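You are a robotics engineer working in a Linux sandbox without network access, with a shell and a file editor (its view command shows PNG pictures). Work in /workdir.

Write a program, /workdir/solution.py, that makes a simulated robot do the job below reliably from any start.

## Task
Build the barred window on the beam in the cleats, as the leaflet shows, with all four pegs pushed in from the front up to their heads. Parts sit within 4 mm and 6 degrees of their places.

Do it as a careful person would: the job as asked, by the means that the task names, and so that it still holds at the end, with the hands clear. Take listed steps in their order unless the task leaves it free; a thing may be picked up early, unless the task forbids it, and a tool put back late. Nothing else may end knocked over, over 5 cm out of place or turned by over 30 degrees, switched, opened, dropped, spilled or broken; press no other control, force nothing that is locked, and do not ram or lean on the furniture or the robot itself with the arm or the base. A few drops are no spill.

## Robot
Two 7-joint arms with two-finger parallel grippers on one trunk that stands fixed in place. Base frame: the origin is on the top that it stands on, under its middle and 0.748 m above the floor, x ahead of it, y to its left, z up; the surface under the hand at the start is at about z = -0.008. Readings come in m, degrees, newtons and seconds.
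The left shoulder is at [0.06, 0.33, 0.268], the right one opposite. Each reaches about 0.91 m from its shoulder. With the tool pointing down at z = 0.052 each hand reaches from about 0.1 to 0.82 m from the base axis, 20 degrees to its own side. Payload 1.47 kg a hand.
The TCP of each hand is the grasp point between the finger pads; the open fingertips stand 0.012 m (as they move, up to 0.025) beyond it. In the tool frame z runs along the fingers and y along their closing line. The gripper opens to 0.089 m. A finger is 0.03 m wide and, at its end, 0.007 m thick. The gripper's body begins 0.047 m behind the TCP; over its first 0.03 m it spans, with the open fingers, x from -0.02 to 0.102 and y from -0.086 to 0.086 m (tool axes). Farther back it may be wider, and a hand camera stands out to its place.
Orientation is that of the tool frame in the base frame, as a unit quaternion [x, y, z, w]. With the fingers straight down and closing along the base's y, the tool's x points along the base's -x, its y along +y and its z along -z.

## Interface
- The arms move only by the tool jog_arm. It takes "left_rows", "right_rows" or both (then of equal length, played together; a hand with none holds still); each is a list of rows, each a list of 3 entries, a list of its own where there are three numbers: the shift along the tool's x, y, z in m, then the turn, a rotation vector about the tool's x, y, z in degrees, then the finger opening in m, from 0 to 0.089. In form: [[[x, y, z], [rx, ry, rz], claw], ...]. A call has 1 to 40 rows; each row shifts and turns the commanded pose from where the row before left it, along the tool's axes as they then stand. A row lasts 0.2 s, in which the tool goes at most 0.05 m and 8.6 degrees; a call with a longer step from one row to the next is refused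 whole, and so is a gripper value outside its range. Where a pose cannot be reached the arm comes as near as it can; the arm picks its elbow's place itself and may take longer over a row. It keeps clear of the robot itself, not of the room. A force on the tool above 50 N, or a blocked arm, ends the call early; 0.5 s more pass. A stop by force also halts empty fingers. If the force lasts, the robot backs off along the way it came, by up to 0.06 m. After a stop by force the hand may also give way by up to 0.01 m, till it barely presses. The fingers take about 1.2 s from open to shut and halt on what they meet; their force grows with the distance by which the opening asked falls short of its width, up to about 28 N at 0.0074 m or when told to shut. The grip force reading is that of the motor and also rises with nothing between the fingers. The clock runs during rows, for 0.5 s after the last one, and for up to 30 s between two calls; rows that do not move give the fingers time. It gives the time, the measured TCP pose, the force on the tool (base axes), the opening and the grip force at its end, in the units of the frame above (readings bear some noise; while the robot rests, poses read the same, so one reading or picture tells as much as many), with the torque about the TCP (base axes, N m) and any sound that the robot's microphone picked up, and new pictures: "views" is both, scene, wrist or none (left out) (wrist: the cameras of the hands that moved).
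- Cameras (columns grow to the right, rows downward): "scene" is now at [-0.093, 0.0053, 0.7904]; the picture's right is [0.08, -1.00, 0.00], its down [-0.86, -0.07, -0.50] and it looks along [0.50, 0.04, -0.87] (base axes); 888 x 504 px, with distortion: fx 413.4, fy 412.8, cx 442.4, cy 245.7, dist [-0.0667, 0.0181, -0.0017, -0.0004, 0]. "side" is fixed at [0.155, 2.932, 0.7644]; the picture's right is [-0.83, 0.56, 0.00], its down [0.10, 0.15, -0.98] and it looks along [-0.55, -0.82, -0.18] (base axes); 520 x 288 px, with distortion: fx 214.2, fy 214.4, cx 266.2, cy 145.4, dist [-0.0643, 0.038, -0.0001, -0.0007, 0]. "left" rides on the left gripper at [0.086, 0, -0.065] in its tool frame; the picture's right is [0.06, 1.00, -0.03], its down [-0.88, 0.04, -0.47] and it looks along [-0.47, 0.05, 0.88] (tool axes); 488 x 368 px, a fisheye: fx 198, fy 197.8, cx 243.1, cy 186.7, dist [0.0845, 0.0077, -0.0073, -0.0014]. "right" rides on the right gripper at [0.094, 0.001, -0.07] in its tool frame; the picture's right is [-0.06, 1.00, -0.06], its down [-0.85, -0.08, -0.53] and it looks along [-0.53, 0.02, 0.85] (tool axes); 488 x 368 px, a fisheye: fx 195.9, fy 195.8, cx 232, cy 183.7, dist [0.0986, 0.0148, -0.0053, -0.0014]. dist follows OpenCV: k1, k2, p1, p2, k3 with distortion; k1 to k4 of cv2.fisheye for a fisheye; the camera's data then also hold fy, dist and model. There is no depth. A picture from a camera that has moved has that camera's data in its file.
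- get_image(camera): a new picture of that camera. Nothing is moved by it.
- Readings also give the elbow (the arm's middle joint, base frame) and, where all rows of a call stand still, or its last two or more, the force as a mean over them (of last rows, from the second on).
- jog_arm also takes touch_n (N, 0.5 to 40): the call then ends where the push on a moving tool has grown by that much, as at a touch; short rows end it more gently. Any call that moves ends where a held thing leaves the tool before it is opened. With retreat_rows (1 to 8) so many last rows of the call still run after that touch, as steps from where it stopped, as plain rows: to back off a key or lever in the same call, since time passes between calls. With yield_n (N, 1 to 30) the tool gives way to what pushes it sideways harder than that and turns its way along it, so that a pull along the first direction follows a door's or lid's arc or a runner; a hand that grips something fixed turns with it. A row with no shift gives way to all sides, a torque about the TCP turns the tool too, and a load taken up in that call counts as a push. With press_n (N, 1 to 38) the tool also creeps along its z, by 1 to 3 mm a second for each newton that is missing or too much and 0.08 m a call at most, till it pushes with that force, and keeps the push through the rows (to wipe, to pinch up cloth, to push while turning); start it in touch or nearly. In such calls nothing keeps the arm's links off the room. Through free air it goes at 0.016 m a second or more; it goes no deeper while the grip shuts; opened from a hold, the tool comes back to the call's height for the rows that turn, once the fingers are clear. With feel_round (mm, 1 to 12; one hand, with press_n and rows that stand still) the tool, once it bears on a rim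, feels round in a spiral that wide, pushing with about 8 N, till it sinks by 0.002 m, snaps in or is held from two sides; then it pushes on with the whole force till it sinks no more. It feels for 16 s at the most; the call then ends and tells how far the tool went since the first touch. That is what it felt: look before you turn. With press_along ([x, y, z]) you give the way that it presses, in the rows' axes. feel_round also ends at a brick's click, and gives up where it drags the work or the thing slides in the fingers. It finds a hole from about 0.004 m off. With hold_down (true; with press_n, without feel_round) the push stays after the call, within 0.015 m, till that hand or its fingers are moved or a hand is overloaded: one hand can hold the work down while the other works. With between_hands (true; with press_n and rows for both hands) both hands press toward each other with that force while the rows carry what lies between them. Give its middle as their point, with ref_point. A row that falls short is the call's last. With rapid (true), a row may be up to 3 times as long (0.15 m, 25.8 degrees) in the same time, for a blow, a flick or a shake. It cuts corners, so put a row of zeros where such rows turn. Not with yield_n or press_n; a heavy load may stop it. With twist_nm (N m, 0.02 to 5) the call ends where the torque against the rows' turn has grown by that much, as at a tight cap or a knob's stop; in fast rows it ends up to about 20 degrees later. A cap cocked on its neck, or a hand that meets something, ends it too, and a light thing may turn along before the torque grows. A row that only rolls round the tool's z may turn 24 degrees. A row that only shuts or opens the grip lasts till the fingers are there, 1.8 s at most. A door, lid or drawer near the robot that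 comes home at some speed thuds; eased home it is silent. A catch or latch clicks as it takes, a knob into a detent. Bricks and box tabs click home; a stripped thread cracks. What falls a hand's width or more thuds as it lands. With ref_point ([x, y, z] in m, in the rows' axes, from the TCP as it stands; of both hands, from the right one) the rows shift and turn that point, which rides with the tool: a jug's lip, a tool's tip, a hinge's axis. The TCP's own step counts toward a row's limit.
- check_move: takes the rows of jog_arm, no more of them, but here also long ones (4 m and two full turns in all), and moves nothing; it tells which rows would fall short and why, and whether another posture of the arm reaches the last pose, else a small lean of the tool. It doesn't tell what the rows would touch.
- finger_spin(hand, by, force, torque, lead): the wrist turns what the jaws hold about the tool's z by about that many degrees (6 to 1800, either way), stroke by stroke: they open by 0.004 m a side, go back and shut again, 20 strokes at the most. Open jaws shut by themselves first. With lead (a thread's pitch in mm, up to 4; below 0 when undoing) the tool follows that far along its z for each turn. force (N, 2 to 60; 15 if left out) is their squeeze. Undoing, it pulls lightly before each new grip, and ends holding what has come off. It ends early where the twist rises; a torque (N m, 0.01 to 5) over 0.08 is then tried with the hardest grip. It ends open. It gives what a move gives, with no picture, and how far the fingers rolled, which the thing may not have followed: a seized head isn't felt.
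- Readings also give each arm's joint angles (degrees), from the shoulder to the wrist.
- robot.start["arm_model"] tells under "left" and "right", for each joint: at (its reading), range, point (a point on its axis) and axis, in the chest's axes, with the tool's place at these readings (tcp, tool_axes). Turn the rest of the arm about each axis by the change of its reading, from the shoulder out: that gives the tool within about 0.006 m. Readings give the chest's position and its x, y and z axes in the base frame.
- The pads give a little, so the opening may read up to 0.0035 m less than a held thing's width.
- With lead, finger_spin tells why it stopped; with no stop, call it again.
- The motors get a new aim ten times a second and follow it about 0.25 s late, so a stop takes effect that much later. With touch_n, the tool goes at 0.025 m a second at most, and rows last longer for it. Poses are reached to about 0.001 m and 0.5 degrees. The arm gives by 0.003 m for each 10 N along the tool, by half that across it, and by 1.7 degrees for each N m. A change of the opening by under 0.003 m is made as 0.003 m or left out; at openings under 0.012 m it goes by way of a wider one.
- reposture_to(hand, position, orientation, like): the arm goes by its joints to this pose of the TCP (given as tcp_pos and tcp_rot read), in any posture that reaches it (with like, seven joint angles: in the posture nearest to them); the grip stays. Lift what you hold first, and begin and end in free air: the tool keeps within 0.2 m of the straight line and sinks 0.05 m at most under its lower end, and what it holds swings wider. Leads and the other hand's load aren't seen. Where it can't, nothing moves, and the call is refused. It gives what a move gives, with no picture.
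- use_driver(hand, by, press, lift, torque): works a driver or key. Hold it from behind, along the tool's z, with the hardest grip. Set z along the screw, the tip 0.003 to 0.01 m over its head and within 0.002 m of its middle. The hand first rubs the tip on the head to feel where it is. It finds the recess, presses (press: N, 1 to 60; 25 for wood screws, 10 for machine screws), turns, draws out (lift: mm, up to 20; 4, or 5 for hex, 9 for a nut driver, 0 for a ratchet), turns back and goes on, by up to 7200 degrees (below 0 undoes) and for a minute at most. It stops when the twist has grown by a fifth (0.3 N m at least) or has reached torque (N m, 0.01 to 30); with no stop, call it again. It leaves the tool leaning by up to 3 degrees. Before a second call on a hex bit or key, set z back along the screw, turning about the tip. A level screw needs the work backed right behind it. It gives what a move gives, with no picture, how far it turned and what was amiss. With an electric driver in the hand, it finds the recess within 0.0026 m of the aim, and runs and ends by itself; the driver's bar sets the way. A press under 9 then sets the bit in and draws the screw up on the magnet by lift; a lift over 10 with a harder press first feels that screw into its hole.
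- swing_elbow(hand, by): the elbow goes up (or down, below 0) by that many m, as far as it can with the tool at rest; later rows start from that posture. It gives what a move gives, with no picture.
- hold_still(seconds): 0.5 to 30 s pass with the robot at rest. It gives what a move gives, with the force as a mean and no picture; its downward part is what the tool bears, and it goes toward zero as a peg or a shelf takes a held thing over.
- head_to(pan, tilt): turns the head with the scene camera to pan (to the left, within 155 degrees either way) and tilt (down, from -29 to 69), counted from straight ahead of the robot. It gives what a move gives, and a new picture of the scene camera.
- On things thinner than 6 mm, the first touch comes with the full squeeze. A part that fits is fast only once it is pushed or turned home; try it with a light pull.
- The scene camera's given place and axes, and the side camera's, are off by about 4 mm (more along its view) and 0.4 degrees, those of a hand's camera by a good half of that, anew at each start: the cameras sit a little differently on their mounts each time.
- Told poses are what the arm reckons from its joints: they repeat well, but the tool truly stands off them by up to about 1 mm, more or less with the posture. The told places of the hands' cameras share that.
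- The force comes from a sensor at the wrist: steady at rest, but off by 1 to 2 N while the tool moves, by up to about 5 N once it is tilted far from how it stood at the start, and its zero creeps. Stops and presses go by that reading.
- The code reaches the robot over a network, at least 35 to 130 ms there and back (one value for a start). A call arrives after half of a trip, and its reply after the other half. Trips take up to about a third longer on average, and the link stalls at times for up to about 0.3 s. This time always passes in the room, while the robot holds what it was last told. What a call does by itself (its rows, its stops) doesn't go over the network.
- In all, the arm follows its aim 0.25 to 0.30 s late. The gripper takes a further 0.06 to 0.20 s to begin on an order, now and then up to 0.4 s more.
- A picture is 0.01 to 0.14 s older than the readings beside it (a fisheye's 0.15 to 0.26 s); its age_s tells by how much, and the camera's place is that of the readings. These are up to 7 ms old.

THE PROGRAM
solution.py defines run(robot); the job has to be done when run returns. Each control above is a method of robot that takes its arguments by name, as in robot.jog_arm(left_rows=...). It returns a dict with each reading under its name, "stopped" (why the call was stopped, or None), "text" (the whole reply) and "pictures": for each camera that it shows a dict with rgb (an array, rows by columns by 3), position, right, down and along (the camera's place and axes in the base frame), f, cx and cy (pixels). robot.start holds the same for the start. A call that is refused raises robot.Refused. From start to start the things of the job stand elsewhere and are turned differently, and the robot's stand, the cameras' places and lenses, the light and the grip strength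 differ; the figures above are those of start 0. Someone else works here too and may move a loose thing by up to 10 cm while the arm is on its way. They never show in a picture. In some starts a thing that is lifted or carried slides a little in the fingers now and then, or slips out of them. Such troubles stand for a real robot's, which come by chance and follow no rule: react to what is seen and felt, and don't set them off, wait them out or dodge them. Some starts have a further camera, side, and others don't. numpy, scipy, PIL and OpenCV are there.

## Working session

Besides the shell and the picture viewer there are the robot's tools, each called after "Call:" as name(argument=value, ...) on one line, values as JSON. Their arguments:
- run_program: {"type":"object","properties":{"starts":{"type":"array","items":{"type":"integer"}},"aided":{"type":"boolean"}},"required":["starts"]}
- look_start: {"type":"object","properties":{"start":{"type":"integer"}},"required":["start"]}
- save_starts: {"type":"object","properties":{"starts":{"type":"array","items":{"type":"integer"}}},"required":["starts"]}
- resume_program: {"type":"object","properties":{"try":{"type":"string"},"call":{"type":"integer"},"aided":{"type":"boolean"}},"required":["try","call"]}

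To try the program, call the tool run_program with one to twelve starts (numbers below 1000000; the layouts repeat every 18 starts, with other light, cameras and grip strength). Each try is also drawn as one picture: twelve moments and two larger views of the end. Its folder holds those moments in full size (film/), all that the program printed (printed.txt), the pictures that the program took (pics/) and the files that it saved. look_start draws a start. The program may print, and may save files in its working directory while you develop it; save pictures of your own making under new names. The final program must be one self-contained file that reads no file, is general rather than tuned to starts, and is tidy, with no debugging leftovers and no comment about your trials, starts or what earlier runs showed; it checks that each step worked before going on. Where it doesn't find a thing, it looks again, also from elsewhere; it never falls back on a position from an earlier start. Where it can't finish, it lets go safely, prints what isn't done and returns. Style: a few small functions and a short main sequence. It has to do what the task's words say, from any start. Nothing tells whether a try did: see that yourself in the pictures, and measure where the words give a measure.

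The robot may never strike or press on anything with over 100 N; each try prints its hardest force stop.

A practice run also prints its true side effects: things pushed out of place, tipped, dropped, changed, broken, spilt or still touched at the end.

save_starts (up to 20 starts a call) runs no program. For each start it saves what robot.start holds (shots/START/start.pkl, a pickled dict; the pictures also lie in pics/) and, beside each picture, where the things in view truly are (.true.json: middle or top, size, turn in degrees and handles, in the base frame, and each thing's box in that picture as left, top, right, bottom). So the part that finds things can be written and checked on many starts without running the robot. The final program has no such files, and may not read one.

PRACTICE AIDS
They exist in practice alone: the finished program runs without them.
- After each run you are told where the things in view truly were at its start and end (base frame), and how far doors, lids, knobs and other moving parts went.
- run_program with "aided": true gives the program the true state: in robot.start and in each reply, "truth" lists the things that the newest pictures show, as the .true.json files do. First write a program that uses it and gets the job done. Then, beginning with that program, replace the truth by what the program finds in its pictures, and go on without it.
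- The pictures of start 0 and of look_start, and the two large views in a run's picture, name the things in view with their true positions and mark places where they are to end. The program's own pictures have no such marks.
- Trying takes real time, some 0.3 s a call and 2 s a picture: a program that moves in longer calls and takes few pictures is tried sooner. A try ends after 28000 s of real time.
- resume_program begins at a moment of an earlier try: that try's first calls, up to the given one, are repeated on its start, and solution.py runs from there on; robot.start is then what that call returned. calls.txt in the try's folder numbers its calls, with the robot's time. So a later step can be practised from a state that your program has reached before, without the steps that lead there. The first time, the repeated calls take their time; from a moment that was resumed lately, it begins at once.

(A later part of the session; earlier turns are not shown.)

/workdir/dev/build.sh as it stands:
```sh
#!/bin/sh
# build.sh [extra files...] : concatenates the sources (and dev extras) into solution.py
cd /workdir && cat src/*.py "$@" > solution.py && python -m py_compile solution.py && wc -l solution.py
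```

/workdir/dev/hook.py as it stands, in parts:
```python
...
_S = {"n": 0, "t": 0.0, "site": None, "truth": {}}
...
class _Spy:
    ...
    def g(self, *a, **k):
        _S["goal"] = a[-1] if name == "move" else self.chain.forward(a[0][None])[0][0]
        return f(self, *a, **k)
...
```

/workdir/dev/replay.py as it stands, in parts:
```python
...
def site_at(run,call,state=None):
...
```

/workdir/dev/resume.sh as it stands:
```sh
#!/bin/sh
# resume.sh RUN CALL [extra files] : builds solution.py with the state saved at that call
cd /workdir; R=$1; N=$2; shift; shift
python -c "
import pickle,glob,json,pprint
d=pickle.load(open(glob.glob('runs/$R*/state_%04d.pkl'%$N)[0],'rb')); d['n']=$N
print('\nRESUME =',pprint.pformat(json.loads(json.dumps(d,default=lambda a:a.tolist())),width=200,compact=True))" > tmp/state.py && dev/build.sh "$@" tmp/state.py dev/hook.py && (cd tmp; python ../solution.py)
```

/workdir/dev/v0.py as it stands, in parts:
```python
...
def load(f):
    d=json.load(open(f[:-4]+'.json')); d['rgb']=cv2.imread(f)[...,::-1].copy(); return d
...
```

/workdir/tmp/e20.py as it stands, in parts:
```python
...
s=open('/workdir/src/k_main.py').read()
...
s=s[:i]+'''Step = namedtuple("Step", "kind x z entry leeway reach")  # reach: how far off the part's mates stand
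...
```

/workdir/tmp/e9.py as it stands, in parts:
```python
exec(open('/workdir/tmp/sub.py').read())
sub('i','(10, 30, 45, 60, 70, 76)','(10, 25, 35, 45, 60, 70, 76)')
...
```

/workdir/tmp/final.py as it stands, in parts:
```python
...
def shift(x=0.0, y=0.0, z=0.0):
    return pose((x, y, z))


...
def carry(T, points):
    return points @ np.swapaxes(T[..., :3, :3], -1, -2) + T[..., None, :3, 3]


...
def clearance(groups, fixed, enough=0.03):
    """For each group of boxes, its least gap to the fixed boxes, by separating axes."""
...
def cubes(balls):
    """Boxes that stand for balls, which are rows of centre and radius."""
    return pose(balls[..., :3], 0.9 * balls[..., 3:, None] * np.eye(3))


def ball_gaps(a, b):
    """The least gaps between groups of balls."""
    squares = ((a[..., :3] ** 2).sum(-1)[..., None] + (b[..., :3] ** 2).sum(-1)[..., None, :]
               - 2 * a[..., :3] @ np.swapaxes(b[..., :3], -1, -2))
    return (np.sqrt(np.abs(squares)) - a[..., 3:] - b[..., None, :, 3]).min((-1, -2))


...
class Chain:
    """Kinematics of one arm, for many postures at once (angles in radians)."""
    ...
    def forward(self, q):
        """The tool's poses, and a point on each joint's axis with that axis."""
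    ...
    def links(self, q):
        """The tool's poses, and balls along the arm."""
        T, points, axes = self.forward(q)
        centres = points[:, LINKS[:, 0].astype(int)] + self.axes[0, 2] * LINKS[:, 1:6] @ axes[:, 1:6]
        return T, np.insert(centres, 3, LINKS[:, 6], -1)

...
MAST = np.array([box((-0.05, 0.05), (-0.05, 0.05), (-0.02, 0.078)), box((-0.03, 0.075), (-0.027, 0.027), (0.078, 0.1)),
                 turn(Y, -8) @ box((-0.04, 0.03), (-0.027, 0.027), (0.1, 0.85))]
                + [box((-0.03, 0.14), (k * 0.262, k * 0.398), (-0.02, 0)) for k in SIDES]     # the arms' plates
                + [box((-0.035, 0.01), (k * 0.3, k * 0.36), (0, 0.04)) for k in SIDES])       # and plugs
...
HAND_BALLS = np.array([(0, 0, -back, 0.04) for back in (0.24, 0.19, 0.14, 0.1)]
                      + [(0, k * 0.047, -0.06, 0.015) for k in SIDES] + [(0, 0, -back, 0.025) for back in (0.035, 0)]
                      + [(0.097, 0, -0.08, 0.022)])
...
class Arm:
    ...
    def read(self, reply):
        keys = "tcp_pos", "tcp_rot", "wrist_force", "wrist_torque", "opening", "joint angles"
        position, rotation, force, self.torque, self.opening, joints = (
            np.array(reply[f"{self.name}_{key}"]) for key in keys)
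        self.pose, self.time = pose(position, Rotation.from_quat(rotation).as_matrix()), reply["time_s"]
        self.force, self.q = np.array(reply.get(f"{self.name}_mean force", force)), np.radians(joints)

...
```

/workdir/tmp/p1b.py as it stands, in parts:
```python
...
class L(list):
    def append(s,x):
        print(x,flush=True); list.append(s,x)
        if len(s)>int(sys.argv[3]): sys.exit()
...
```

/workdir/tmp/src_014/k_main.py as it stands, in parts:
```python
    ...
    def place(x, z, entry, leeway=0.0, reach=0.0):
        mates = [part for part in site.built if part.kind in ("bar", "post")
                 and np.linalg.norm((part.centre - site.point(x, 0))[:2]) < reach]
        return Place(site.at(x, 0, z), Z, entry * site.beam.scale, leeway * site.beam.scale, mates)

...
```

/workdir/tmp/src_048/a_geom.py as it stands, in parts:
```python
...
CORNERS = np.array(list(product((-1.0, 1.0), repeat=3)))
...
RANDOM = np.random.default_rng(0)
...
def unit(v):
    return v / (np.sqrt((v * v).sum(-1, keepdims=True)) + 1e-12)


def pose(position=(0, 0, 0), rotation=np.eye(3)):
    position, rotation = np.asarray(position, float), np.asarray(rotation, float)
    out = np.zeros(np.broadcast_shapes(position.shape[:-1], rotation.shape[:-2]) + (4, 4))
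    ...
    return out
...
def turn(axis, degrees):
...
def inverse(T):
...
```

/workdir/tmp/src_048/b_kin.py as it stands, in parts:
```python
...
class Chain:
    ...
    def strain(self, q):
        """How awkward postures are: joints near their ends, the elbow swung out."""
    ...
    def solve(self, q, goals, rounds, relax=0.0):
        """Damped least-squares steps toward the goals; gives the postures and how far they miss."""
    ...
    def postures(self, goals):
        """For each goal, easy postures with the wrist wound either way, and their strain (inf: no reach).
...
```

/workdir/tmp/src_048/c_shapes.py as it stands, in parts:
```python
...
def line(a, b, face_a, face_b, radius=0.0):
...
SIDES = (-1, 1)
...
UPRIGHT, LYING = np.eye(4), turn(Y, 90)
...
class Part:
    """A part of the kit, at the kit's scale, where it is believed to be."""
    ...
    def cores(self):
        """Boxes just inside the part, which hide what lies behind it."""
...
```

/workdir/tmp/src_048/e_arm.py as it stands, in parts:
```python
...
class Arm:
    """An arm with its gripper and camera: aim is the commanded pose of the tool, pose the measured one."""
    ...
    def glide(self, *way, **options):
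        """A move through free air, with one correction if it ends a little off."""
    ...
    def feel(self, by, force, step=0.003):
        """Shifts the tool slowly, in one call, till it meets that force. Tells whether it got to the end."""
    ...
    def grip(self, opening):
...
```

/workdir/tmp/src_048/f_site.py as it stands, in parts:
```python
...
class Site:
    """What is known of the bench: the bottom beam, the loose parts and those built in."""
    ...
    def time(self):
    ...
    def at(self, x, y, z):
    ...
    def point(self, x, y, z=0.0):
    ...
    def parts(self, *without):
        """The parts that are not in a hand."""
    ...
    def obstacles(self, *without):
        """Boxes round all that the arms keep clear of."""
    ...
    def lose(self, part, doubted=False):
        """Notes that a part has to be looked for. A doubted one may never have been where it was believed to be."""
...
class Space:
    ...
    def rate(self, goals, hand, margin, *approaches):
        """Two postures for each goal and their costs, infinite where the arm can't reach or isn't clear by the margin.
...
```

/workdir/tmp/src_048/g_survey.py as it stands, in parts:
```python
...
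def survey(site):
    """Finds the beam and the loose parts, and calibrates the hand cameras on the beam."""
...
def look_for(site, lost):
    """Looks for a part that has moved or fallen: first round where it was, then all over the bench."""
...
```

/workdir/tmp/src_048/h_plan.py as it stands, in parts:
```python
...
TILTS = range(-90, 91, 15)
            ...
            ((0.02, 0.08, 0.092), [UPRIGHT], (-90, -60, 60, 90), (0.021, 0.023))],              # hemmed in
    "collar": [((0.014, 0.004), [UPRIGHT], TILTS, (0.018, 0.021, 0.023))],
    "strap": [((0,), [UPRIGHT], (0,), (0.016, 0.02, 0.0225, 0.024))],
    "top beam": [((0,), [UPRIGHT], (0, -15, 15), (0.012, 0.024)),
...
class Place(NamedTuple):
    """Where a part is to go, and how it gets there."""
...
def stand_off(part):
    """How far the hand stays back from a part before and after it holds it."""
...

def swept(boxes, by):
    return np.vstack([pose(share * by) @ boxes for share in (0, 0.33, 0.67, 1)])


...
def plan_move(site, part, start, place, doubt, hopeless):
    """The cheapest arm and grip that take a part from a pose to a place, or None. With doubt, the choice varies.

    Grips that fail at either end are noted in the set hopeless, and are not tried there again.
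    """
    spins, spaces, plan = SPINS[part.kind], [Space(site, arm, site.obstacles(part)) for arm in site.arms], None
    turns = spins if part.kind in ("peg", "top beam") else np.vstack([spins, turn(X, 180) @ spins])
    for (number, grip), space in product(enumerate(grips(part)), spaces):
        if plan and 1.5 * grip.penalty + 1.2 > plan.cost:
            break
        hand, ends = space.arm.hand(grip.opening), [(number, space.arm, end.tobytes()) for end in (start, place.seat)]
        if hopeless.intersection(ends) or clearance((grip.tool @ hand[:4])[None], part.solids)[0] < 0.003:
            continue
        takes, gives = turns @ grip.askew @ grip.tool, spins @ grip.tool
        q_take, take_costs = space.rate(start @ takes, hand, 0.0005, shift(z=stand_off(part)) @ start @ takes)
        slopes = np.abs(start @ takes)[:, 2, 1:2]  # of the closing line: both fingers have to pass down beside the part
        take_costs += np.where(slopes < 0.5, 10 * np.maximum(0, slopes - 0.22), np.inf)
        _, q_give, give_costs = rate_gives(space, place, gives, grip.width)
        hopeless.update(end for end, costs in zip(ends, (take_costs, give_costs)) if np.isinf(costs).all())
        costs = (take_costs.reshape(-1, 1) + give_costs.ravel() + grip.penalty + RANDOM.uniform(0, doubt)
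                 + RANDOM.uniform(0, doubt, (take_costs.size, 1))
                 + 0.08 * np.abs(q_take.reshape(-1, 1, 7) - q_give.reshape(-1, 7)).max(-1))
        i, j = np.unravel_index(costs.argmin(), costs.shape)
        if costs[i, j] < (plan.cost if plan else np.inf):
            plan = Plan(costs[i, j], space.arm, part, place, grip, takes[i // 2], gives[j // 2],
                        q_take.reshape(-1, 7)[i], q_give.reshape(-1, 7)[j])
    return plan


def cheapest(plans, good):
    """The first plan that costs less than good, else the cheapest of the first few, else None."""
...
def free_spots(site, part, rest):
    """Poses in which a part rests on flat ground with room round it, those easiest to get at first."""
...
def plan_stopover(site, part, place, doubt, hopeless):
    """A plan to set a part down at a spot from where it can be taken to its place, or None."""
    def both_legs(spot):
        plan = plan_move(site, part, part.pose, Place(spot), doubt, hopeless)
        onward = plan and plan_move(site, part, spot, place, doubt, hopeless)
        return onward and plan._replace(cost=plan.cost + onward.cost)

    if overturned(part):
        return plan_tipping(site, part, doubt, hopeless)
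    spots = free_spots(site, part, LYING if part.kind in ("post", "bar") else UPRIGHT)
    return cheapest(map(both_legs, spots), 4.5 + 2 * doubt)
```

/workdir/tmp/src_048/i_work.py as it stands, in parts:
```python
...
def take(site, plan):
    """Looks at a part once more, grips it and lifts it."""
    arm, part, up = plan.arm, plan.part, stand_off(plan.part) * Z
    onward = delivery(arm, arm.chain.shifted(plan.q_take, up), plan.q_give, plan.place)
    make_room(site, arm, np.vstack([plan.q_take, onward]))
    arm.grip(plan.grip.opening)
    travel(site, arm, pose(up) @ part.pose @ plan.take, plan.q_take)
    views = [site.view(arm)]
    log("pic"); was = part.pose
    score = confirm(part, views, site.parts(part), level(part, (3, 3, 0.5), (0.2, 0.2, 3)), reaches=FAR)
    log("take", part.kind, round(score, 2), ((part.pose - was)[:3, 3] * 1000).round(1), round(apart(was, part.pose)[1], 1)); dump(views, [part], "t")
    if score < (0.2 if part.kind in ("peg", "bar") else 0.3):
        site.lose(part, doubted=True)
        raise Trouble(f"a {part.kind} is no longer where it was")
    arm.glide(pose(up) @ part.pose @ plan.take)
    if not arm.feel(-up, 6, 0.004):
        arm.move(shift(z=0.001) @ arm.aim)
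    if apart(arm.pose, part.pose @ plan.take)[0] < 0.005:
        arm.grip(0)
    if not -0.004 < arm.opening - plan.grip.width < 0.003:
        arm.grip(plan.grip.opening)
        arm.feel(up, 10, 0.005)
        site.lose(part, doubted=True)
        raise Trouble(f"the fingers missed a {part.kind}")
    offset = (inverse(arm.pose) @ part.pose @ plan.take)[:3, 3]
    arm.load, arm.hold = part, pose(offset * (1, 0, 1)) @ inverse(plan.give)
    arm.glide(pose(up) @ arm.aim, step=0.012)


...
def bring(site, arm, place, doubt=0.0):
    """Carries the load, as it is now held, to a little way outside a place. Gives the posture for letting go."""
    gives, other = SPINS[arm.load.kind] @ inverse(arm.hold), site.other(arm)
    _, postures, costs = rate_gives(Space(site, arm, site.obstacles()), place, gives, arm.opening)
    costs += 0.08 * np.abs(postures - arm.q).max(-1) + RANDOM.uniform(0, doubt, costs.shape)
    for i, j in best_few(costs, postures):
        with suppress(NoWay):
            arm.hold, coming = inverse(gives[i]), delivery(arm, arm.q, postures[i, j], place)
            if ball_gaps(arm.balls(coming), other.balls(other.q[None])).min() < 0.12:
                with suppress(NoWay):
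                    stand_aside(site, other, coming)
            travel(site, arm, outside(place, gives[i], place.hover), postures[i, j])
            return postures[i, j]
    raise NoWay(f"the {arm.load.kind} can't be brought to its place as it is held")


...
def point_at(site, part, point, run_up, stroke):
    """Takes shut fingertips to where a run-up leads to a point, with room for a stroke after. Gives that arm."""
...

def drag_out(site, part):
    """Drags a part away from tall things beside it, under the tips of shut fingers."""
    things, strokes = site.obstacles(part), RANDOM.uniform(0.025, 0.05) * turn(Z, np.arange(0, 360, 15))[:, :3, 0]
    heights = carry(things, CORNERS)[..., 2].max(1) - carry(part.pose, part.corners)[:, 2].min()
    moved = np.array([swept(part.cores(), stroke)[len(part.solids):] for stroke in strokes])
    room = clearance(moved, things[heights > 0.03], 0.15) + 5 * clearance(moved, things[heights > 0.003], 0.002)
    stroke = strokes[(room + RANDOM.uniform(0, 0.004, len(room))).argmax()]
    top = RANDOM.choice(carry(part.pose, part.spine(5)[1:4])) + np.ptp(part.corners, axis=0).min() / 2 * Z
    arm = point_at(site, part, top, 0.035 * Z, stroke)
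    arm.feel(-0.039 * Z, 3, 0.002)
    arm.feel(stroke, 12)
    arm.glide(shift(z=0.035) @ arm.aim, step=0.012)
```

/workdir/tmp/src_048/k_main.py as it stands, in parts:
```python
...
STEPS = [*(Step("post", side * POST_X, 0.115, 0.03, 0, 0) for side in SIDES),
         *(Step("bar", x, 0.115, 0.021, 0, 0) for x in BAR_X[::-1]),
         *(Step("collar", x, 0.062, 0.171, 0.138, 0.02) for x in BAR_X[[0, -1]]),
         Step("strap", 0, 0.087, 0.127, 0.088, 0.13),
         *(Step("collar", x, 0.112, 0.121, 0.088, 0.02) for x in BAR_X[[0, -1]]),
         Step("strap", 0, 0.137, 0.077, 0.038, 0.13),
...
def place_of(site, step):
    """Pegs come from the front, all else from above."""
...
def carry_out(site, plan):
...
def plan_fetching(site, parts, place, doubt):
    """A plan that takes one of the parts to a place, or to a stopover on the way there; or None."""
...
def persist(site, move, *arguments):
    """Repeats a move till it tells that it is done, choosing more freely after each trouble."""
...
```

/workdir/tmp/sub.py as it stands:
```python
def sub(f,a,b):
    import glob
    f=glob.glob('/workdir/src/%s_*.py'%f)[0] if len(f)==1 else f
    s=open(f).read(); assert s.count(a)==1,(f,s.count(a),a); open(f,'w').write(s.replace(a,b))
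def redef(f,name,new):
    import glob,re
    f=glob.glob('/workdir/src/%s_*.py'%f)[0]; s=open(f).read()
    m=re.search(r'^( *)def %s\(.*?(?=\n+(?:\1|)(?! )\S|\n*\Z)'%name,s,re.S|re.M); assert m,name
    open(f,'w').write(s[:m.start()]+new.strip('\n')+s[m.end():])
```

```bash
cd /workdir && cat > tmp/reps2.py <<'E'
import glob,re,pickle,numpy as np
exec(open('tmp/final.py').read())
np.set_printoptions(precision=3,suppress=True,linewidth=200)
R=pickle.load(open('tmp/reps.pkl','rb'))
st=pickle.load(open(sorted(glob.glob('runs/048_start143/state_*.pkl'))[0],'rb'))
ch={n:Chain(st['model'][n],shift(z=0.2678)) for n in ('left','right')}
def balls(n,q):
    T,l=ch[n].links(q); return np.hstack([l,np.insert(carry(T,HAND_BALLS[:,:3]),3,HAND_BALLS[:,3],-1)])
out=[]
for run,n,h,a,b,o,t in R:
    q=np.radians(np.linspace(a,b,25)); T=ch[h].forward(q)[0]; P=T[:,:3,3]
    u=P[-1]-P[0]; s=np.clip((P-P[0])@u/(u@u+1e-9),0,1); dev=np.linalg.norm(P-P[0]-s[:,None]*u,axis=1).max()
    sink=min(P[0,2],P[-1,2])-P[:,2].min()
    B=balls(h,q); g=ball_gaps(B,balls('left' if h=='right' else 'right',np.radians(o)[None]))
    m=clearance(cubes(B[:,6:]),MAST,0.2)
    out.append((t-0.6-np.abs(b-a).max()/48,run,n,h,dev,sink,g.min(),g[0],g[-1],m.min(),a,b,np.linalg.norm(u)))
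out.sort(key=lambda r:-r[0])
for r in out[:22]: print('%.1f %s %d %s dev %.2f sink %.2f gap %.2f (%.2f %.2f) mast %.2f'%r[:10],r[10].astype(int),r[11].astype(int),'%.2f'%r[12])
A=np.array([[r[0],r[4],r[5],r[6],r[9]] for r in out])
for name,k,bins in (('gap',3,[-1,.03,.05,.07,.1,.15,1]),('dev',1,[0,.05,.1,.15,.2,1]),('sink',2,[-1,.02,.04,.05,1]),('mast',4,[-1,.02,.04,.06,.1,1])):
    print(name,[(lo,int(((A[:,k]>=lo)&(A[:,k]<hi)).sum()),int(((A[:,k]>=lo)&(A[:,k]<hi)&(A[:,0]>1.5)).sum())) for lo,hi in zip(bins,bins[1:])])
E
python tmp/reps2.py
```

```text
3.4 048_start136 1449 right dev 0.37 sink 0.06 gap 0.06 (0.06 0.06) mast 0.19 [  -5  -38  -41  147 -148  -77   70] [ -30  -30   -6  136   32  111 -134] 0.05
3.2 048_start136 1638 left dev 0.48 sink 0.00 gap 0.14 (0.14 0.42) mast 0.17 [ 34 -38  -8 148 -96 -52  74] [-93  -7  -5  89   0  98 122] 0.78
3.2 042_start134 1186 left dev 0.46 sink 0.00 gap 0.15 (0.15 0.24) mast 0.18 [ -30  -29    0  158 -124  -89   45] [-116  -11   -4  106   -1   85  120] 0.63
2.9 048_start145 1035 left dev 0.66 sink 0.00 gap 0.13 (0.31 0.13) mast 0.11 [-117   14   -4   77    1   89 -121] [116 -53 -23 140 144 -55  29] 0.83
2.8 048_start141 1108 left dev 0.24 sink 0.00 gap 0.40 (0.40 0.45) mast 0.19 [ -30  -28  -29  162 -116  -87   46] [-76 -10  -4 103  -1  87 121] 0.48
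2.6 042_start130 1072 left dev 0.47 sink 0.00 gap 0.20 (0.27 0.20) mast 0.13 [-76 -33 -15 129 -16  85 -77] [ 74 -34 -12 130 161 -79  68] 0.48
2.2 042_start124 597 left dev 0.14 sink 0.11 gap 0.04 (0.06 0.14) mast 0.18 [-16  27  92 113 -69   6  42] [ 33  26   7  64  53  82 -86] 0.21
2.0 042_start133 1156 left dev 0.46 sink 0.00 gap 0.06 (0.06 0.38) mast 0.08 [ 36  -9  41 130  -6  10  16] [-96 -34  -2 124  -2  90  62] 0.88
2.0 048_start146 949 left dev 0.33 sink 0.00 gap 0.08 (0.46 0.11) mast 0.04 [ -58   19   -2   56    0  105 -119] [ 20 -40  47 139  61  15 -35] 0.92
2.0 048_start136 1406 right dev 0.38 sink 0.00 gap 0.03 (0.07 0.03) mast 0.20 [  90  -65  -22   87  -42  149 -157] [  22  -41  -50  110 -154  -92   98] 0.10
1.9 042_start124 966 right dev 0.30 sink 0.07 gap 0.41 (0.42 0.44) mast 0.17 [  -7  -38  -31  152 -141  -77   67] [ -64  -23   -2  131   31  115 -142] 0.18
1.8 042_start123 951 left dev 0.34 sink 0.00 gap 0.39 (0.41 0.49) mast 0.18 [  -9  -43    0  149 -112   -6  -24] [-116   14   -4   76    1   90   59] 0.85
1.8 042_start134 1215 left dev 0.49 sink 0.00 gap 0.09 (0.17 0.09) mast 0.19 [-116  -11   -4  106   -1   85  120] [ -15  -27    1  152 -121  -81   55] 0.67
1.8 048_start136 1605 right dev 0.34 sink 0.00 gap 0.02 (0.36 0.04) mast 0.03 [-58  -9  -2 103   0  86 120] [ 90 -22   7 162  68 -47 -37] 0.75
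1.7 042_start123 674 left dev 0.02 sink 0.02 gap 0.06 (0.06 0.20) mast 0.07 [ 61  28  16  59   3  84 -27] [ 80 -23   3 140 -82  68 -67] 0.25
1.6 048_start137 992 right dev 0.30 sink 0.00 gap 0.11 (0.11 0.11) mast 0.20 [-26  30 -61  53  28 109 -74] [ -11  -34  -13  136 -126  -91   74] 0.59
1.6 048_start136 1564 right dev 0.35 sink 0.00 gap 0.19 (0.19 0.46) mast 0.02 [ 83 -18  16 157  70 -45 -38] [-58 -11  -2 105   0  86 120] 0.77
1.5 042_start134 580 right dev 0.26 sink 0.00 gap 0.05 (0.30 0.06) mast 0.20 [  30   -2  -28   73   -1  109 -119] [ 15 -14  -2 125 -97 -76  72] 0.36
1.5 042_start135 880 right dev 0.53 sink 0.00 gap 0.11 (0.11 0.19) mast 0.19 [ -10  -30   -9  150 -132  -82   58] [-116   14   -5   77    1   90   -1] 0.75
1.5 042_start134 1009 left dev 0.37 sink 0.06 gap 0.34 (0.39 0.34) mast 0.09 [ -47  -38   -1  154 -135  -90   56] [ -49  -57  -10  152   35  113 -119] 0.06
1.4 048_start137 1005 right dev 0.34 sink 0.07 gap 0.38 (0.42 0.38) mast 0.14 [  -5  -30  -24  155 -130  -78   55] [ -31  -50   -7  150   39  107 -120] 0.07
1.4 042_start122 959 right dev 0.10 sink 0.00 gap 0.14 (0.42 0.14) mast 0.15 [-10 -11  -4 104   0  88 -26] [ 45   3  18  89  -1  88 -34] 0.56
gap [(-1, 24, 2), (0.03, 113, 1), (0.05, 205, 4), (0.07, 281, 2), (0.1, 298, 4), (0.15, 714, 6)]
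dev [(0, 745, 1), (0.05, 394, 0), (0.1, 246, 1), (0.15, 103, 0), (0.2, 147, 17)]
sink [(-1, 1427, 16), (0.02, 127, 0), (0.04, 19, 0), (0.05, 62, 3)]
mast [(-1, 11, 1), (0.02, 33, 1), (0.04, 81, 1), (0.06, 209, 2), (0.1, 1301, 14)]
```

```bash
cd /workdir && cat > tmp/reps3.py <<'E'
exec(open('tmp/reps2.py').read().split('out=[]')[0])
W=np.array(st['beam'][0][1])
T=inverse(W)@ch['right'].forward(np.radians([[68,-22,-28,118,-97,50,-11]]))[0][0]
G=W@pose(T[:3,3]-[.1167,.2681,.169],Rotation.from_rotvec(-np.radians([78.7,-77.3,-56])).as_matrix()@T[:3,:3])
print(inverse(W)@G)
qs,s=ch['right'].postures(G[None]); print(np.degrees(qs).round(),s)
a=np.array([37,14,-21,76,5,92,-123]); o=np.array([24,6,0,104,15,113,19]); h='right'
for b in np.degrees(qs[0]):
    q=np.radians(np.linspace(a,b,25)); T=ch[h].forward(q)[0]; P=T[:,:3,3]
    u=P[-1]-P[0]; s=np.clip((P-P[0])@u/(u@u+1e-9),0,1); dev=np.linalg.norm(P-P[0]-s[:,None]*u,axis=1).max()
    B=balls(h,q); print(dev,min(P[0,2],P[-1,2])-P[:,2].min(),ball_gaps(B,balls('left',np.radians(o)[None])).round(2))
E
python tmp/reps3.py
```

```text
[[-0.103 -0.093 -0.99   0.233]
 [-0.019  0.996 -0.091  0.011]
 [ 0.994  0.009 -0.105  0.368]
 [ 0.     0.     0.     1.   ]]
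[[[  33.  -34.   -5.  153.   97.   61. -121.]
  [ 110.  -82.  -75.  158.  -48.    5.  -26.]]] [[0.289 0.925]]
0.040175034397576095 0.006994954324837266 [0.15 0.14 0.14 0.13 0.13 0.12 0.12 0.12 0.11 0.1  0.09 0.08 0.07 0.07 0.07 0.07 0.06 0.06 0.06 0.06 0.06 0.06 0.06 0.06 0.06]
0.098719966611908 0.007956481037841856 [0.15 0.15 0.16 0.16 0.17 0.18 0.19 0.19 0.2  0.2  0.21 0.21 0.21 0.21 0.2  0.2  0.19 0.18 0.17 0.15 0.13 0.1  0.08 0.06 0.06]
```

```bash
cd /workdir && cat > tmp/reps4.py <<'E'
exec(open('tmp/reps2.py').read().split('out=[]')[0])
for h in ch:
    S=[r for r in R if r[2]==h]; q=np.radians([r[4] for r in S])
    qs,s=ch[h].postures(ch[h].forward(q)[0])
    d=np.degrees(np.abs(qs-q[:,None])); d[...,6]=np.minimum(d[...,6],abs(360-d[...,6])); k=d.max(2).argmin(1); d=d.max(2).min(1)
    print(h,len(S),(d>25).sum(),(d>45).sum())
    for i in np.nonzero((d>45))[0]:
        r=S[i]
        if ch[h].strain(q[i])>s[i].min()+0.4: print(r[0],r[1],r[3].astype(int),r[4].astype(int),np.degrees(qs[i,k[i]]).round().astype(int),'%.1f %.1f'%(ch[h].strain(q[i]),s[i].min()))
E
python tmp/reps4.py | sed 's/  */ /g' | head -50
```

```text
left 874 44 30
042_start124 582 [ 17 17 5 49 -2 114 -119] [ -6 26 89 101 -46 14 21] [ 74 2 1 102 37 12 -40] 1.3 0.0
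042_start124 1041 [ 71 -37 -10 136 72 39 -86] [ 89 2 8 88 134 -40 -127] [ 59 -18 20 122 -32 15 42] 0.6 0.1
042_start124 1045 [ 87 1 7 94 135 -35 -127] [ 83 8 6 89 134 -29 -128] [ 57 -5 15 118 -50 6 54] 0.6 0.1
042_start124 1049 [ 87 6 7 91 130 -33 -122] [ 80 15 14 63 143 -48 -143] [ 72 -9 7 109 -34 22 39] 0.7 0.0
042_start124 1053 [ 80 3 12 87 139 -37 -133] [151 27 -83 104 48 14 -23] [ 76 5 -2 105 -37 11 40] 1.1 0.0
042_start124 1057 [132 26 -64 100 54 9 -32] [ 81 13 10 81 135 -34 -131] [ 69 -3 7 114 -50 11 53] 0.6 0.1
042_start130 1072 [-76 -33 -15 129 -16 85 -77] [ 74 -34 -12 130 161 -79 68] [ 49 -65 0 147 -10 90 -130] 1.1 0.0
042_start130 1149 [ -74 -40 8 143 39 120 -139] [ 69 -28 4 144 140 -86 -24] [ 66 -63 7 155 -38 102 137] 1.0 0.1
042_start130 1223 [ 38 -49 -2 136 27 89 96] [102 -45 -12 132 144 -61 45] [ 23 -78 17 155 35 65 153] 0.7 0.0
042_start130 1267 [-39 14 -2 77 0 89 0] [ -19 -23 1 156 -123 -88 43] [ -20 -64 -3 165 57 107 -111] 0.9 0.2
042_start134 1004 [ -8 -82 -35 116 -50 132 -172] [ -47 -38 -1 154 -135 -90 56] [ -53 -75 -3 160 46 116 -105] 1.2 0.1
042_start134 1152 [-120 14 0 77 0 89 60] [ -31 -29 0 158 -124 -89 45] [ -35 -70 -3 166 56 111 -109] 1.0 0.2
042_start134 1215 [-116 -11 -4 106 -1 85 120] [ -15 -27 1 152 -121 -81 55] [ -7 -67 -3 164 56 90 -97] 0.6 0.2
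042_start134 1236 [ 27 -59 2 149 17 75 132] [ 94 -41 -23 132 153 -81 -170] [ 34 -67 4 149 -2 85 -32] 1.6 0.0
042_start135 965 [ 3 -7 -3 90 0 98 -60] [121 21 -56 90 21 27 -4] [ 75 13 -2 90 -14 26 18] 0.5 0.0
042_start135 969 [124 20 -57 92 19 26 -3] [133 -8 -56 109 -31 27 30] [ 74 -5 0 110 -17 24 21] 0.5 0.0
042_start135 991 [ 1 -21 -2 89 -1 112 -121] [ 12 -35 48 118 43 35 -22] [ 66 -21 7 121 -9 27 14] 0.4 0.0
042_start135 1012 [-171 82 155 98 -57 150 72] [ 67 -2 22 104 131 -31 -120] [ 46 -19 25 133 -27 6 38] 0.6 0.1
042_start135 1094 [ 3 -7 -2 90 0 97 -120] [130 25 -69 92 28 27 -5] [ 74 11 -2 93 -20 26 26] 0.7 0.0
048_start136 1673 [ 56 -23 -4 108 22 67 138] [ 105 -36 5 121 122 -58 -110] [ 55 -67 17 148 2 30 15] 0.5 0.0
048_start143 919 [-25 -72 -4 147 29 97 107] [ -23 -31 -20 139 -142 -92 64] [ -55 -58 -5 146 42 121 -115] 1.4 0.1
048_start145 1035 [-117 14 -4 77 1 89 -121] [116 -53 -23 140 144 -55 29] [ 52 -74 2 164 22 55 148] 0.7 0.1
048_start145 1120 [ 77 -37 4 141 -30 64 -106] [ 85 -33 -12 129 163 -77 -39] [ 57 -64 2 148 -6 87 121] 1.1 0.0
048_start146 949 [ -58 19 -2 56 0 105 -119] [ 20 -40 47 139 61 15 -35] [ 49 -30 17 144 -4 4 14] 0.4 0.0
right 761 46 26
042_start120 1041 [-17 -11 -2 106 -1 85 1] [ -35 -28 -2 156 -124 -87 47] [ -39 -69 -3 165 56 108 -108] 0.9 0.2
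042_start122 1170 [ 78 -17 6 106 -21 57 -144] [ -14 20 108 87 -24 68 -170] [ 50 -4 25 88 6 65 172] 2.4 0.8
042_start122 1174 [ -2 20 99 82 -26 70 -170] [ -38 32 128 120 -35 51 -161] [ 60 -18 14 122 13 44 165] 2.7 0.4
042_start124 953 [-77 21 -4 54 1 105 -61] [ -12 -38 -20 133 -135 -90 82] [ -51 -62 -6 142 52 122 -100] 1.2 0.1
042_start124 1144 [-53 -43 -7 142 30 83 84] [ 38 -46 -29 131 163 -82 -14] [-30 -65 0 147 9 95 121] 1.4 0.0
042_start125 1109 [ 23 17 -5 48 1 115 -121] [ 92 -14 -2 106 127 -36 -121] [ 48 -33 20 136 -7 8 18] 0.5 0.0
042_start133 1271 [ 28 -56 -9 127 29 84 125] [108 -22 10 116 117 -90 -85] [113 -51 6 134 -62 95 85] 1.0 0.1
042_start133 1386 [ 10 -33 -18 118 0 111 -152] [ -44 -46 -1 130 -161 -80 -53] [-43 -78 -1 146 18 95 134] 1.1 0.0
042_start134 1061 [ 83 -20 -7 125 -15 28 16] [ 21 -33 50 131 57 9 -34] [ 48 -25 22 136 -8 2 17] 0.5 0.1
042_start135 852 [ -8 -82 -35 116 -50 132 -172] [ -25 -16 -26 157 -130 -91 34] [ -64 -52 0 162 52 124 -129] 1.3 0.1
042_start135 919 [-116 14 -5 74 1 92 -1] [ 9 -34 -48 138 -147 -91 64] [ -64 -46 -3 143 39 132 -133] 1.7 0.0
042_start135 931 [ 27 -39 -40 152 -137 -64 71] [ -47 -28 6 130 -157 -81 77] [-32 -60 -2 146 18 93 -89] 1.0 0.0
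042_start135 1209 [ 61 -63 -11 152 -26 71 -138] [ 62 -35 -17 130 159 -77 -34] [ 24 -65 2 149 -5 85 120] 1.0 0.0
048_start136 1406 [ 90 -65 -22 87 -42 149 -157] [ 22 -41 -50 110 -154 -92 98] [ -75 -38 -4 121 45 134 -118] 1.9 0.1
048_start136 1526 [ -30 14 -14 53 3 113 -122] [ 101 -36 4 125 124 -66 -105] [ 48 -72 18 151 -2 41 22] 0.5 0.0
048_start137 133 [ 16 11 2 91 23 114 35] [ 42 32 -89 115 36 23 -2] [-39 3 -1 115 -38 24 50] 1.2 0.0
048_start137 390 [ -44 15 -20 74 5 92 -123] [ -42 -32 -13 147 -130 -90 60] [ -61 -65 -6 155 52 115 -106] 1.2 0.1
048_start137 992 [-26 30 -61 53 28 109 -74] [ -11 -34 -13 136 -126 -91 74] [-30 -64 -7 147 57 112 -95] 1.2 0.1
048_start144 1039 [ 67 -48 1 134 -16 84 -119] [105 -35 -18 124 144 -69 54] [ -3 -79 27 145 43 80 153] 0.7 0.0
048_start146 1417 [ 95 -62 -6 155 -46 79 -98] [ 62 -27 -7 127 159 -74 64] [ 46 -59 1 148 -15 82 -129] 0.9 0.0
```

```bash
cd /workdir && grep -E "^\[(12[0-9]|13[0-6]) " runs/048_start137/log.txt | sed -E 's/ e \[[^]]*\] \[[^]]*\]//; s/ F \[[^]]*\] M \[[^]]*\]//' | cut -c1-260; echo;  grep -E "^\[(96[2-7]) " runs/042_start135/log.txt | sed -E 's/ e \[[^]]*\] \[[^]]*\]//; s/ F \[[^]]*\] M \[[^]]*\]//' | cut -c1-300; echo;  grep -E "^\[(94[5-9]|95[0-2]) " runs/048_start146/log.txt | sed -E 's/ e \[[^]]*\] \[[^]]*\]//; s/ F \[[^]]*\] M \[[^]]*\]//' | cut -c1-300
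```

```text
[121 188s] jog right 1 p [-162.1 -0.3 321.7] t0 w 57.3 q [3 -30 29 124 14 83 -75]
[122 190s] rep right 0 p [-132.1 62.4 322.1] t42 w 57.3 q [17 11 2 90 23 114 35]
[124 192s] jog right 5 p [-132.2 62.3 221.5] t42 w 57.3 q [17 13 2 104 21 100 30]
[125 192s] pic right
[125 192s] SEEN post 0.84 [-0.1 -1. -0.] [-0.1 -0.1 -0.2]
[125 192s] SAVED 1
[125 192s] PLAN post right cost 1.6 from [0.564 0.086 0.015] to [0.164 0. 0.114] tilts 45 45 toolx [0. 0.7 -0.7] [-22. 43. -8. 119. 43. -27. -11.] [-6. 15. 0. 109. -12. 99. -15.]
[125 192s] goto left 0.0 0.0 185 315
[127 196s] jog left 8 p [-331.4 129.4 388.2] t51 w 88.8 q [-4 18 22 77 33 120 -126]
[128 198s] jog left 8 p [-616.1 302.5 386.6] t20 w 88.8 q [-22 12 5 75 15 106 -123]
[129 201s] jog left 10 p [-892.4 305.8 361.6] t0 w 88.8 q [-33 14 -8 76 2 90 -121]
[130 202s] jog right 1 p [-131.9 62.3 221.5] t42 w 49.2 q [17 13 2 104 21 100 30]
[132 203s] jog right 3 p [-132.4 61.9 321.6] t42 w 49.2 q [16 11 2 91 23 114 35]
[133 207s] rep right 0 p [507.5 67.3 322.5] t46 w 49.2 q [42 32 -89 115 36 23 -2]
[135 209s] jog right 7 p [507.2 67.8 111.4] t45 w 49.2 q [-1 33 -32 122 47 -13 -11]
[136 209s] pic right
[136 209s] pic
[136 209s] take post 0.79 [0.2 1. -0.3] 0.1

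[962 1542s] jog right 6 p [185.2 -90.1 47.] t52 w 16.1 q [-79 21 34 136 16 73 -157]
[962 1542s] goto left 0.2 1.5 253 64
[964 1544s] jog left 2 p [-524.1 260.2 432.4] t0 w 0.0 q [3 -7 -3 90 0 98 -60]
[965 1547s] rep left 0 p [86.6 -99.1 432.2] t51 w 0.0 q [121 21 -56 90 21 27 -4]
[966 1547s] check left ['left hand would fall short: row 2 (row 2: the arm would meet the other arm; short by 0.218 m and 0.0 degrees; another posture of the arm reaches the last pose)']

[945 1582s] jog right 7 p [193. 9.6 332.] t1 w 18.5 q [2 -24 -4 123 -1 80 -40]
[946 1584s] jog right 9 p [100.2 -0.4 280.2] t0 w 18.5 q [12 -29 0 135 0 73 -62]
[946 1584s] goto left 0.1 1.8 208 192
[948 1586s] jog left 2 p [-927.3 210.6 441.] t0 w 31.4 q [-58 19 -2 56 0 105 -119]
[949 1591s] rep left 0 p [-57.5 -95. 417.2] t61 w 31.4 q [20 -40 47 139 61 15 -35]
[951 1593s] jog left 7 p [13.2 -86.1 243.] t61 w 31.4 q [52 8 27 141 37 -35 -24]
[952 1593s] pic right
```

```bash
cd /workdir && cat > tmp/reps5.py <<'E'
exec(open('tmp/reps2.py').read().split('out=[]')[0])
c=ch['right']; q=np.radians([[-22,43,-8,119,43,-27,-11]])
G=c.forward(np.radians([[42,32,-89,115,36,23,-2]]))[0]
r,m=c.solve(q,G,10); print(np.degrees(r).round(),m)
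# which final postures occur at all: q6 against q5
Q=np.array([r[4] for r in R]); print(np.histogram(Q[:,5],bins=[-100,-60,-30,-20,-10,0,10,20,30,40,60,180]))
print(np.histogram(Q[:,3],bins=[0,100,120,130,140,145,150,155,160,165,170,190]))
print(Q[(Q[:,3]>145)&(np.abs(Q[:,4])>60)&(Q[:,5]>0)].astype(int))
print(Q[(np.abs(Q[:,5])<30)].astype(int))
E
python tmp/reps5.py | sed 's/  */ /g' | tr -d '\n' | fold -w 4000
```

```text
[[ 42. 34. -90. 115. 39. 24. -4.]] [0.](array([ 26, 15, 2, 3, 1, 3, 8, 19, 23, 65, 1470]), array([-100, -60, -30, -20, -10, 0, 10, 20, 30, 40, 60, 180]))(array([585, 484, 220, 187, 56, 40, 30, 21, 12, 0, 0]), array([ 0, 100, 120, 130, 140, 145, 150, 155, 160, 165, 170, 190]))[[ 111 -51 20 152 -66 96 104] [ -18 -39 -6 155 71 103 -119] [ 81 -45 5 155 -78 59 103] [ -78 -43 -9 160 79 119 85] [ -77 -38 -10 154 75 118 75] [ 122 -46 10 160 -67 138 65]][[ 77 -16 1 133 -33 29 -132] [ -6 26 89 101 -46 14 21] [ 86 26 -13 80 23 24 -22] [ 79 -12 -5 115 84 28 -92] [ 83 8 6 89 134 -29 -128] [ 151 27 -83 104 48 14 -23] [ 71 -21 1 138 -40 27 -125] [ 26 -44 42 134 58 18 -32] [ 63 -9 23 129 104 -20 -87] [ 34 -12 39 127 15 24 171] [ 69 -8 4 128 -20 18 26] [ 61 -16 1 135 -29 19 -142] [ 69 5 4 111 -64 9 69] [ 68 -3 9 120 38 25 129] [ 38 -9 39 130 -9 10 17] [ 124 -23 -41 115 -17 29 3] [ 121 -31 -45 140 -42 12 21] [ 80 8 12 99 121 -20 -36] [ 111 2 -37 110 7 24 173] [ 87 -15 -11 121 -17 27 19] [ 21 -33 50 131 57 9 -34] [ 61 12 1 104 -26 24 -146] [ 121 21 -56 90 21 27 -4] [ 133 -8 -56 109 -31 27 30] [ 130 25 -69 92 28 27 -5] [ 19 -53 38 135 49 29 -22] [ 42 32 -89 115 36 23 -2] [ 93 14 -19 100 14 27 -13] [ 53 -44 -1 156 26 28 143] [ 95 -21 -25 148 -38 -6 26] [ 74 -24 6 150 -4 1 7] [ 20 -40 47 139 61 15 -35] [ 44 2 20 114 -18 26 -156] [ 67 -14 3 131 -24 26 -145] [ 72 -50 -1 164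 -2 -12 1]]
```

```bash
cd /workdir && cat dev/replay.py && cat > tmp/ed.py <<'E'
exec(open('/workdir/tmp/sub.py').read())
sub('h','''    "collar": [((0.014, 0.004), [UPRIGHT], TILTS, (0.018, 0.021, 0.023))],
''','''    "collar": [((0.014, 0.004), [UPRIGHT], TILTS, (0.018, 0.021, 0.023)),
               ((0,), [turn(X, 90) @ shift(k * 0.009) for k in SIDES], (0,), (0.018,))],        # by its ends
''')
sub('h','''def swept(''','''def approach(part, tools):
    """The shift from a grip to where the hand comes from: upward, but square to the closing line."""
    return stand_off(part) * unit(Z - tools[..., 2, 1:2] * tools[..., :3, 1])


def swept(''')
sub('h','''        q_take, take_costs = space.rate(start @ takes, hand, 0.0005, shift(z=stand_off(part)) @ start @ takes)
        slopes = np.abs(start @ takes)[:, 2, 1:2]  # of the closing line: both fingers have to pass down beside the part
        take_costs += np.where(slopes < 0.5, 10 * np.maximum(0, slopes - 0.22), np.inf)
''','''        tools = start @ takes
        q_take, take_costs = space.rate(tools, hand, 0.0005, pose(approach(part, tools)) @ tools)
        slopes = np.abs(tools[:, 2, 1:2])  # of the closing line
        take_costs += np.where(slopes < 0.78, 10 * np.maximum(0, slopes - 0.22), np.inf)
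''')
sub('i','''    arm, part, up = plan.arm, plan.part, stand_off(plan.part) * Z
''','''    arm, part, up = plan.arm, plan.part, approach(plan.part, plan.part.pose @ plan.take)
''')
sub('i','''    arm.glide(pose(up) @ arm.aim, step=0.012)
''','''    arm.glide(shift(z=stand_off(part)) @ arm.aim, step=0.012)
''')
redef('i','drag_out','''def drag(site, part, stroke):
    """Drags a part along under the tips of shut fingers."""
    top = RANDOM.choice(carry(part.pose, part.spine(5)[1:4])) + np.ptp(part.corners, axis=0).min() / 2 * Z
    arm = point_at(site, part, top, 0.035 * Z, stroke)
    arm.feel(-0.039 * Z, 3, 0.002)
    arm.feel(-0.001 * Z, 12)
    arm.feel(stroke, 8)
    arm.glide(shift(z=0.035) @ arm.aim, step=0.012)


def shove(site, part, stroke):
    """Pushes a part along by its rear end with the tips of shut fingers."""
    way, spine = unit(stroke), carry(part.pose, part.spine(21))
    end = spine[(spine @ way).argmin()]
    run_up = (((carry(part.pose, part.corners) - end) @ way).min() - 0.008) * way
    arm = point_at(site, part, end, run_up, stroke)
    before = arm.aim
    arm.feel(stroke - run_up, 6)
    arm.glide(before, step=0.01)


def dislodge(site, part):
    """Shoves or drags a part a little way off the things beside it."""
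    things, strokes = site.obstacles(part), RANDOM.uniform(0.025, 0.06) * turn(Z, np.arange(0, 360, 15))[:, :3, 0]
    heights = carry(things, CORNERS)[..., 2].max(1) - carry(part.pose, part.corners)[:, 2].min()
    moved = np.array([swept(part.cores(), stroke)[len(part.solids):] for stroke in strokes])
    room = clearance(moved, things[heights > 0.02], 0.15) + 5 * clearance(moved, things[heights > 0.003], 0.002)
    strokes = strokes[np.argsort(RANDOM.uniform(0, 0.004, len(room)) - room)[:13]]
    for move, stroke in product(RANDOM.permutation([shove, drag]), strokes):
        with suppress(NoWay):
            return move(site, part, stroke)
''')
sub('k','''        with suppress(NoWay):
            drag_out(site, RANDOM.choice(parts))
''','''        dislodge(site, RANDOM.choice(parts))
''')
E
python tmp/ed.py && tail -45 src/i_work.py | head -12 && dev/build.sh dev/hook.py
```

```text
# site_at(run, call): rebuilds the Site of a run at a call (state file + joint readings from the log)
exec(open('/workdir/dev/lib.py').read())
import re
def site_at(run,call,state=None):
    d=glob.glob('/workdir/runs/%s*'%run)[0]; s=int(d.split('start')[1])
    fs=[f for f in sorted(glob.glob(d+'/state_*.pkl')) if int(f[-8:-4])<=call]
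    st=pickle.load(open(state or fs[-1],'rb'))
    start=pickle.load(open('/workdir/shots/%d/start.pkl'%(s if os.path.exists('/workdir/shots/%d'%s) else s%18),'rb')); start['arm_model']=st['model']
    site=Site(types.SimpleNamespace(start=start)); mk=lambda l:[Part(k,np.array(p),s) for k,p,s in l]
    site.beam,site.loose,site.built,site.keep_out=mk(st['beam'])[0],mk(st['loose']),mk(st['built']),NO_BOXES; site.leaflet=np.array(st['leaflet'])
    for a,e,m in zip(site.arms,st['err'],st['mount']):
        a.camera_error,a.mount=np.array(e),np.array(m)
        for l in open(d+'/log.txt'):
            m=re.match(r'\[(\d+) \d+s\] (?:jog|rep) %s .* w ([\d.]+) q \[([^\]]*)\]'%a.name,l)
            if m and int(m[1])<=call: a.opening=float(m[2])/1000; a.q=np.radians(list(map(float,m[3].split())))
        a.pose=a.aim=a.chain.forward(a.q[None])[0][0]
    return site
            return arm
    raise NoWay(f"the {part.kind} can't be reached")


def press_home(site, part, place, force):
    """Pushes a part the rest of its way with the tips of shut fingers, with about that force at most."""
    face = place.seat[:3, 3] + (part.corners @ place.seat[:3, :3].T @ place.out).max() * place.out
    run_up = ((part.centre - place.seat[:3, 3]) @ place.out + 0.012) * place.out
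    arm = point_at(site, part, face, run_up, 0 * Z)
    before = arm.aim
    arm.push(-run_up - 0.016 * place.out, force)
    arm.glide(before, step=0.01)
2093 solution.py
```

```bash
cd /workdir && cat > tmp/ed.py <<'E'
exec(open('/workdir/tmp/sub.py').read())
sub('i','''    things, strokes = site.obstacles(part), RANDOM.uniform(0.025, 0.06) * turn(Z, np.arange(0, 360, 15))[:, :3, 0]
''','''    things = site.obstacles(part)
    strokes = RANDOM.uniform(0.025, 0.06) * (site.beam.pose @ turn(Z, np.arange(0, 360, 15)))[:, :3, 0]
''')
sub('h','''    spots = free_spots(site, part, LYING if part.kind in ("post", "bar") else UPRIGHT)
''','''    rests = {"post": [LYING], "bar": [LYING], "collar": [UPRIGHT, LYING]}.get(part.kind, [UPRIGHT])
    spots = np.vstack([free_spots(site, part, rest) for rest in rests])
''')
E
python tmp/ed.py; dev/build.sh dev/hook.py; cat dev/lib.py | head -12; cat > tmp/t1.py <<'E'
exec(open('/workdir/dev/replay.py').read())
import time
def show(site,p,t):
    if not p: print('none %.0fs'%(time.time()-t)); return
    W=inverse(site.beam.pose); T=W@p.part.pose@p.take
    print(p.arm.name,'cost %.1f w %.0f'%(p.cost,1000*p.grip.width),'to',(W@p.place.seat)[:3,3].round(3),'tool y',T[:3,1].round(2),'z',T[:3,2].round(2),'%.0fs'%(time.time()-t))
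def dry_point(site,part,point,run_up,stroke):
    global make_room,travel
    make_room=travel=lambda *a:None; Arm.grip=lambda *a:None
    arm=_pa(site,part,point,run_up,stroke); R=site.beam.pose[:3,:3]
    print('   point',arm.name,carry(inverse(site.beam.pose),point[None])[0].round(3),'run',(run_up@R).round(3),'stroke',(stroke@R).round(3)); raise StopIteration
_pa=point_at; point_at=dry_point
def dis(site,part):
    for k in range(4):
        t=time.time()
        try: dislodge(site,part); print('   no dislodge')
        except StopIteration: print('      %.0fs'%(time.time()-t))
for f in ('l_0179','l_0333','l_0437','l_0521'):
    site=site_at('048_start140',int(f[2:])); d=pickle.load(open('/workdir/runs/048_start140/%s.pkl'%f,'rb'))
    site.loose=[Part(k,np.array(p),s) for k,p,s in d['all'][1:-1]+d['parts']]
    t=time.time(); show(site,plan_fetching(site,site.loose[-1:],place_of(site,STEPS[1]),0),t)
dis(site,site.loose[-1])
site=site_at('048_start142',1255); parts=[p for p in site.loose if p.kind=='collar']
t=time.time(); show(site,plan_fetching(site,parts,place_of(site,STEPS[12]),0),t); dis(site,parts[0])
E
cd tmp && python t1.py
```

```text
2095 solution.py
import glob,pickle,time,types,sys,os
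exec(compile(''.join(open(f).read() for f in sorted(glob.glob(os.environ.get('SRC','/workdir/src')+'/*.py'))),'SRC','exec'))
sys.path.insert(0,'/workdir/dev')
import truth as TR
np.set_printoptions(precision=4,suppress=True,linewidth=200)
def mkviews(dumps,arms=None):
    arms=arms or {n:types.SimpleNamespace(name=n,camera_error=np.zeros(6)) for n in ('left','right')}
    return [View(d['picture'],arms[d['arm']],d['hands']) for d in dumps],arms
def load_survey(d):
    D=pickle.load(open(d+'/survey.pkl','rb')); far,arms=mkviews(D['views']); close,_=mkviews(D['close'],arms)
    beam=Part('beam',*D['beam'])
    fit([(beam,beam.pose,spread(8,(0,0,2)))],far,reaches=(5,4,3,2),calibrate=True)
right cost 5.0 w 46 to [ 0.153 -0.     0.107] tool y [-0.78 -0.32 -0.54] z [ 0.44  0.32 -0.84] 48s
left cost 5.9 w 46 to [ 0.153 -0.     0.107] tool y [-0.81 -0.37 -0.46] z [ 0.1   0.69 -0.71] 27s
right cost 6.2 w 46 to [ 0.153 -0.     0.107] tool y [0.73 0.34 0.59] z [ 0.5   0.33 -0.8 ] 31s
right cost 5.5 w 46 to [ 0.153 -0.     0.107] tool y [0.79 0.33 0.52] z [ 0.45  0.29 -0.85] 34s
   point left [ 0.303 -0.076  0.024] run [ 0.007 -0.012  0.   ] stroke [-0.014  0.024  0.   ]
      2s
   point left [0.264 0.007 0.048] run [0.    0.    0.035] stroke [-0.028  0.048  0.   ]
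      2s
   point left [0.264 0.007 0.048] run [0.    0.    0.035] stroke [-0.015  0.025  0.   ]
      2s
   point left [ 0.28  -0.028  0.045] run [0.    0.    0.035] stroke [-0.014  0.025  0.   ]
      2s
right cost 5.5 w 43 to [ 0.351 -0.199  0.001] tool y [-1.    0.01 -0.03] z [ 0.03 -0.06 -1.  ] 112s
   point right [0.341 0.04  0.009] run [ 0.009 -0.     0.   ] stroke [-0.06  0.    0.  ]
      13s
   point right [0.341 0.04  0.009] run [ 0.009 -0.    -0.   ] stroke [-0.028  0.     0.   ]
      16s
   point right [0.33  0.04  0.019] run [-0.     0.     0.035] stroke [-0.   -0.03  0.  ]
      1s
   point right [0.341 0.04  0.009] run [ 0.009 -0.     0.   ] stroke [-0.043  0.     0.   ]
      18s
```

```bash
cd /workdir && cat > tmp/probe_c.py <<'E'

LIMIT=400
def run(robot):
    site = Site(robot); survey(site)
    persist(site, build_in, STEPS[1])
    W = inverse(site.beam.pose)
    # lay a lying collar along the rack's wall, then have it fetched by its ends, shoved and dragged
    def lay(part):
        spot = site.at(0.335, 0.036, 0.01) @ LYING
        carry_out(site, plan_move(site, part, part.pose, Place(spot), 0, set()))
    def again(part):
        _S["tp"] = _S["t"]; site.lose(part); look_for(site, part); print((W @ site.loose[-1].pose)[:3, 2:].T.round(3).ravel()); return site.loose[-1]
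    part = [p for p in site.loose if p.kind == "collar" and abs(p.pose[2, 2]) < 0.3 or p.kind == "collar" and (W @ p.pose)[2, 3] < 0.015][0]
    if abs(part.pose[2, 2]) > 0.3:
        carry_out(site, cheapest((plan_move(site, part, part.pose, Place(s), 0, set()) for s in free_spots(site, part, LYING)), 5)); part = again(part)
    lay(part); part = again(part)
    lay2 = plan_stopover(site, part, place_of(site, STEPS[9]), 1, set()); print("width", lay2.grip.width)
    carry_out(site, lay2); part = again(part)
    lay(part); part = again(part)
    shove(site, part, -0.03 * site.beam.pose[:3, 0]); part = again(part)
    drag(site, part, -0.03 * site.beam.pose[:3, 1]); part = again(part)
E
dev/resume.sh 048_start140 128 tmp/probe_c.py; sed -n 126,130p runs/048_start140/calls.txt
```

```text
2224 solution.py
126 203.7 s jog_arm
127 205.7 s jog_arm
128 205.7 s get_image
129 224.5 s check_move
130 226.1 s jog_arm
```

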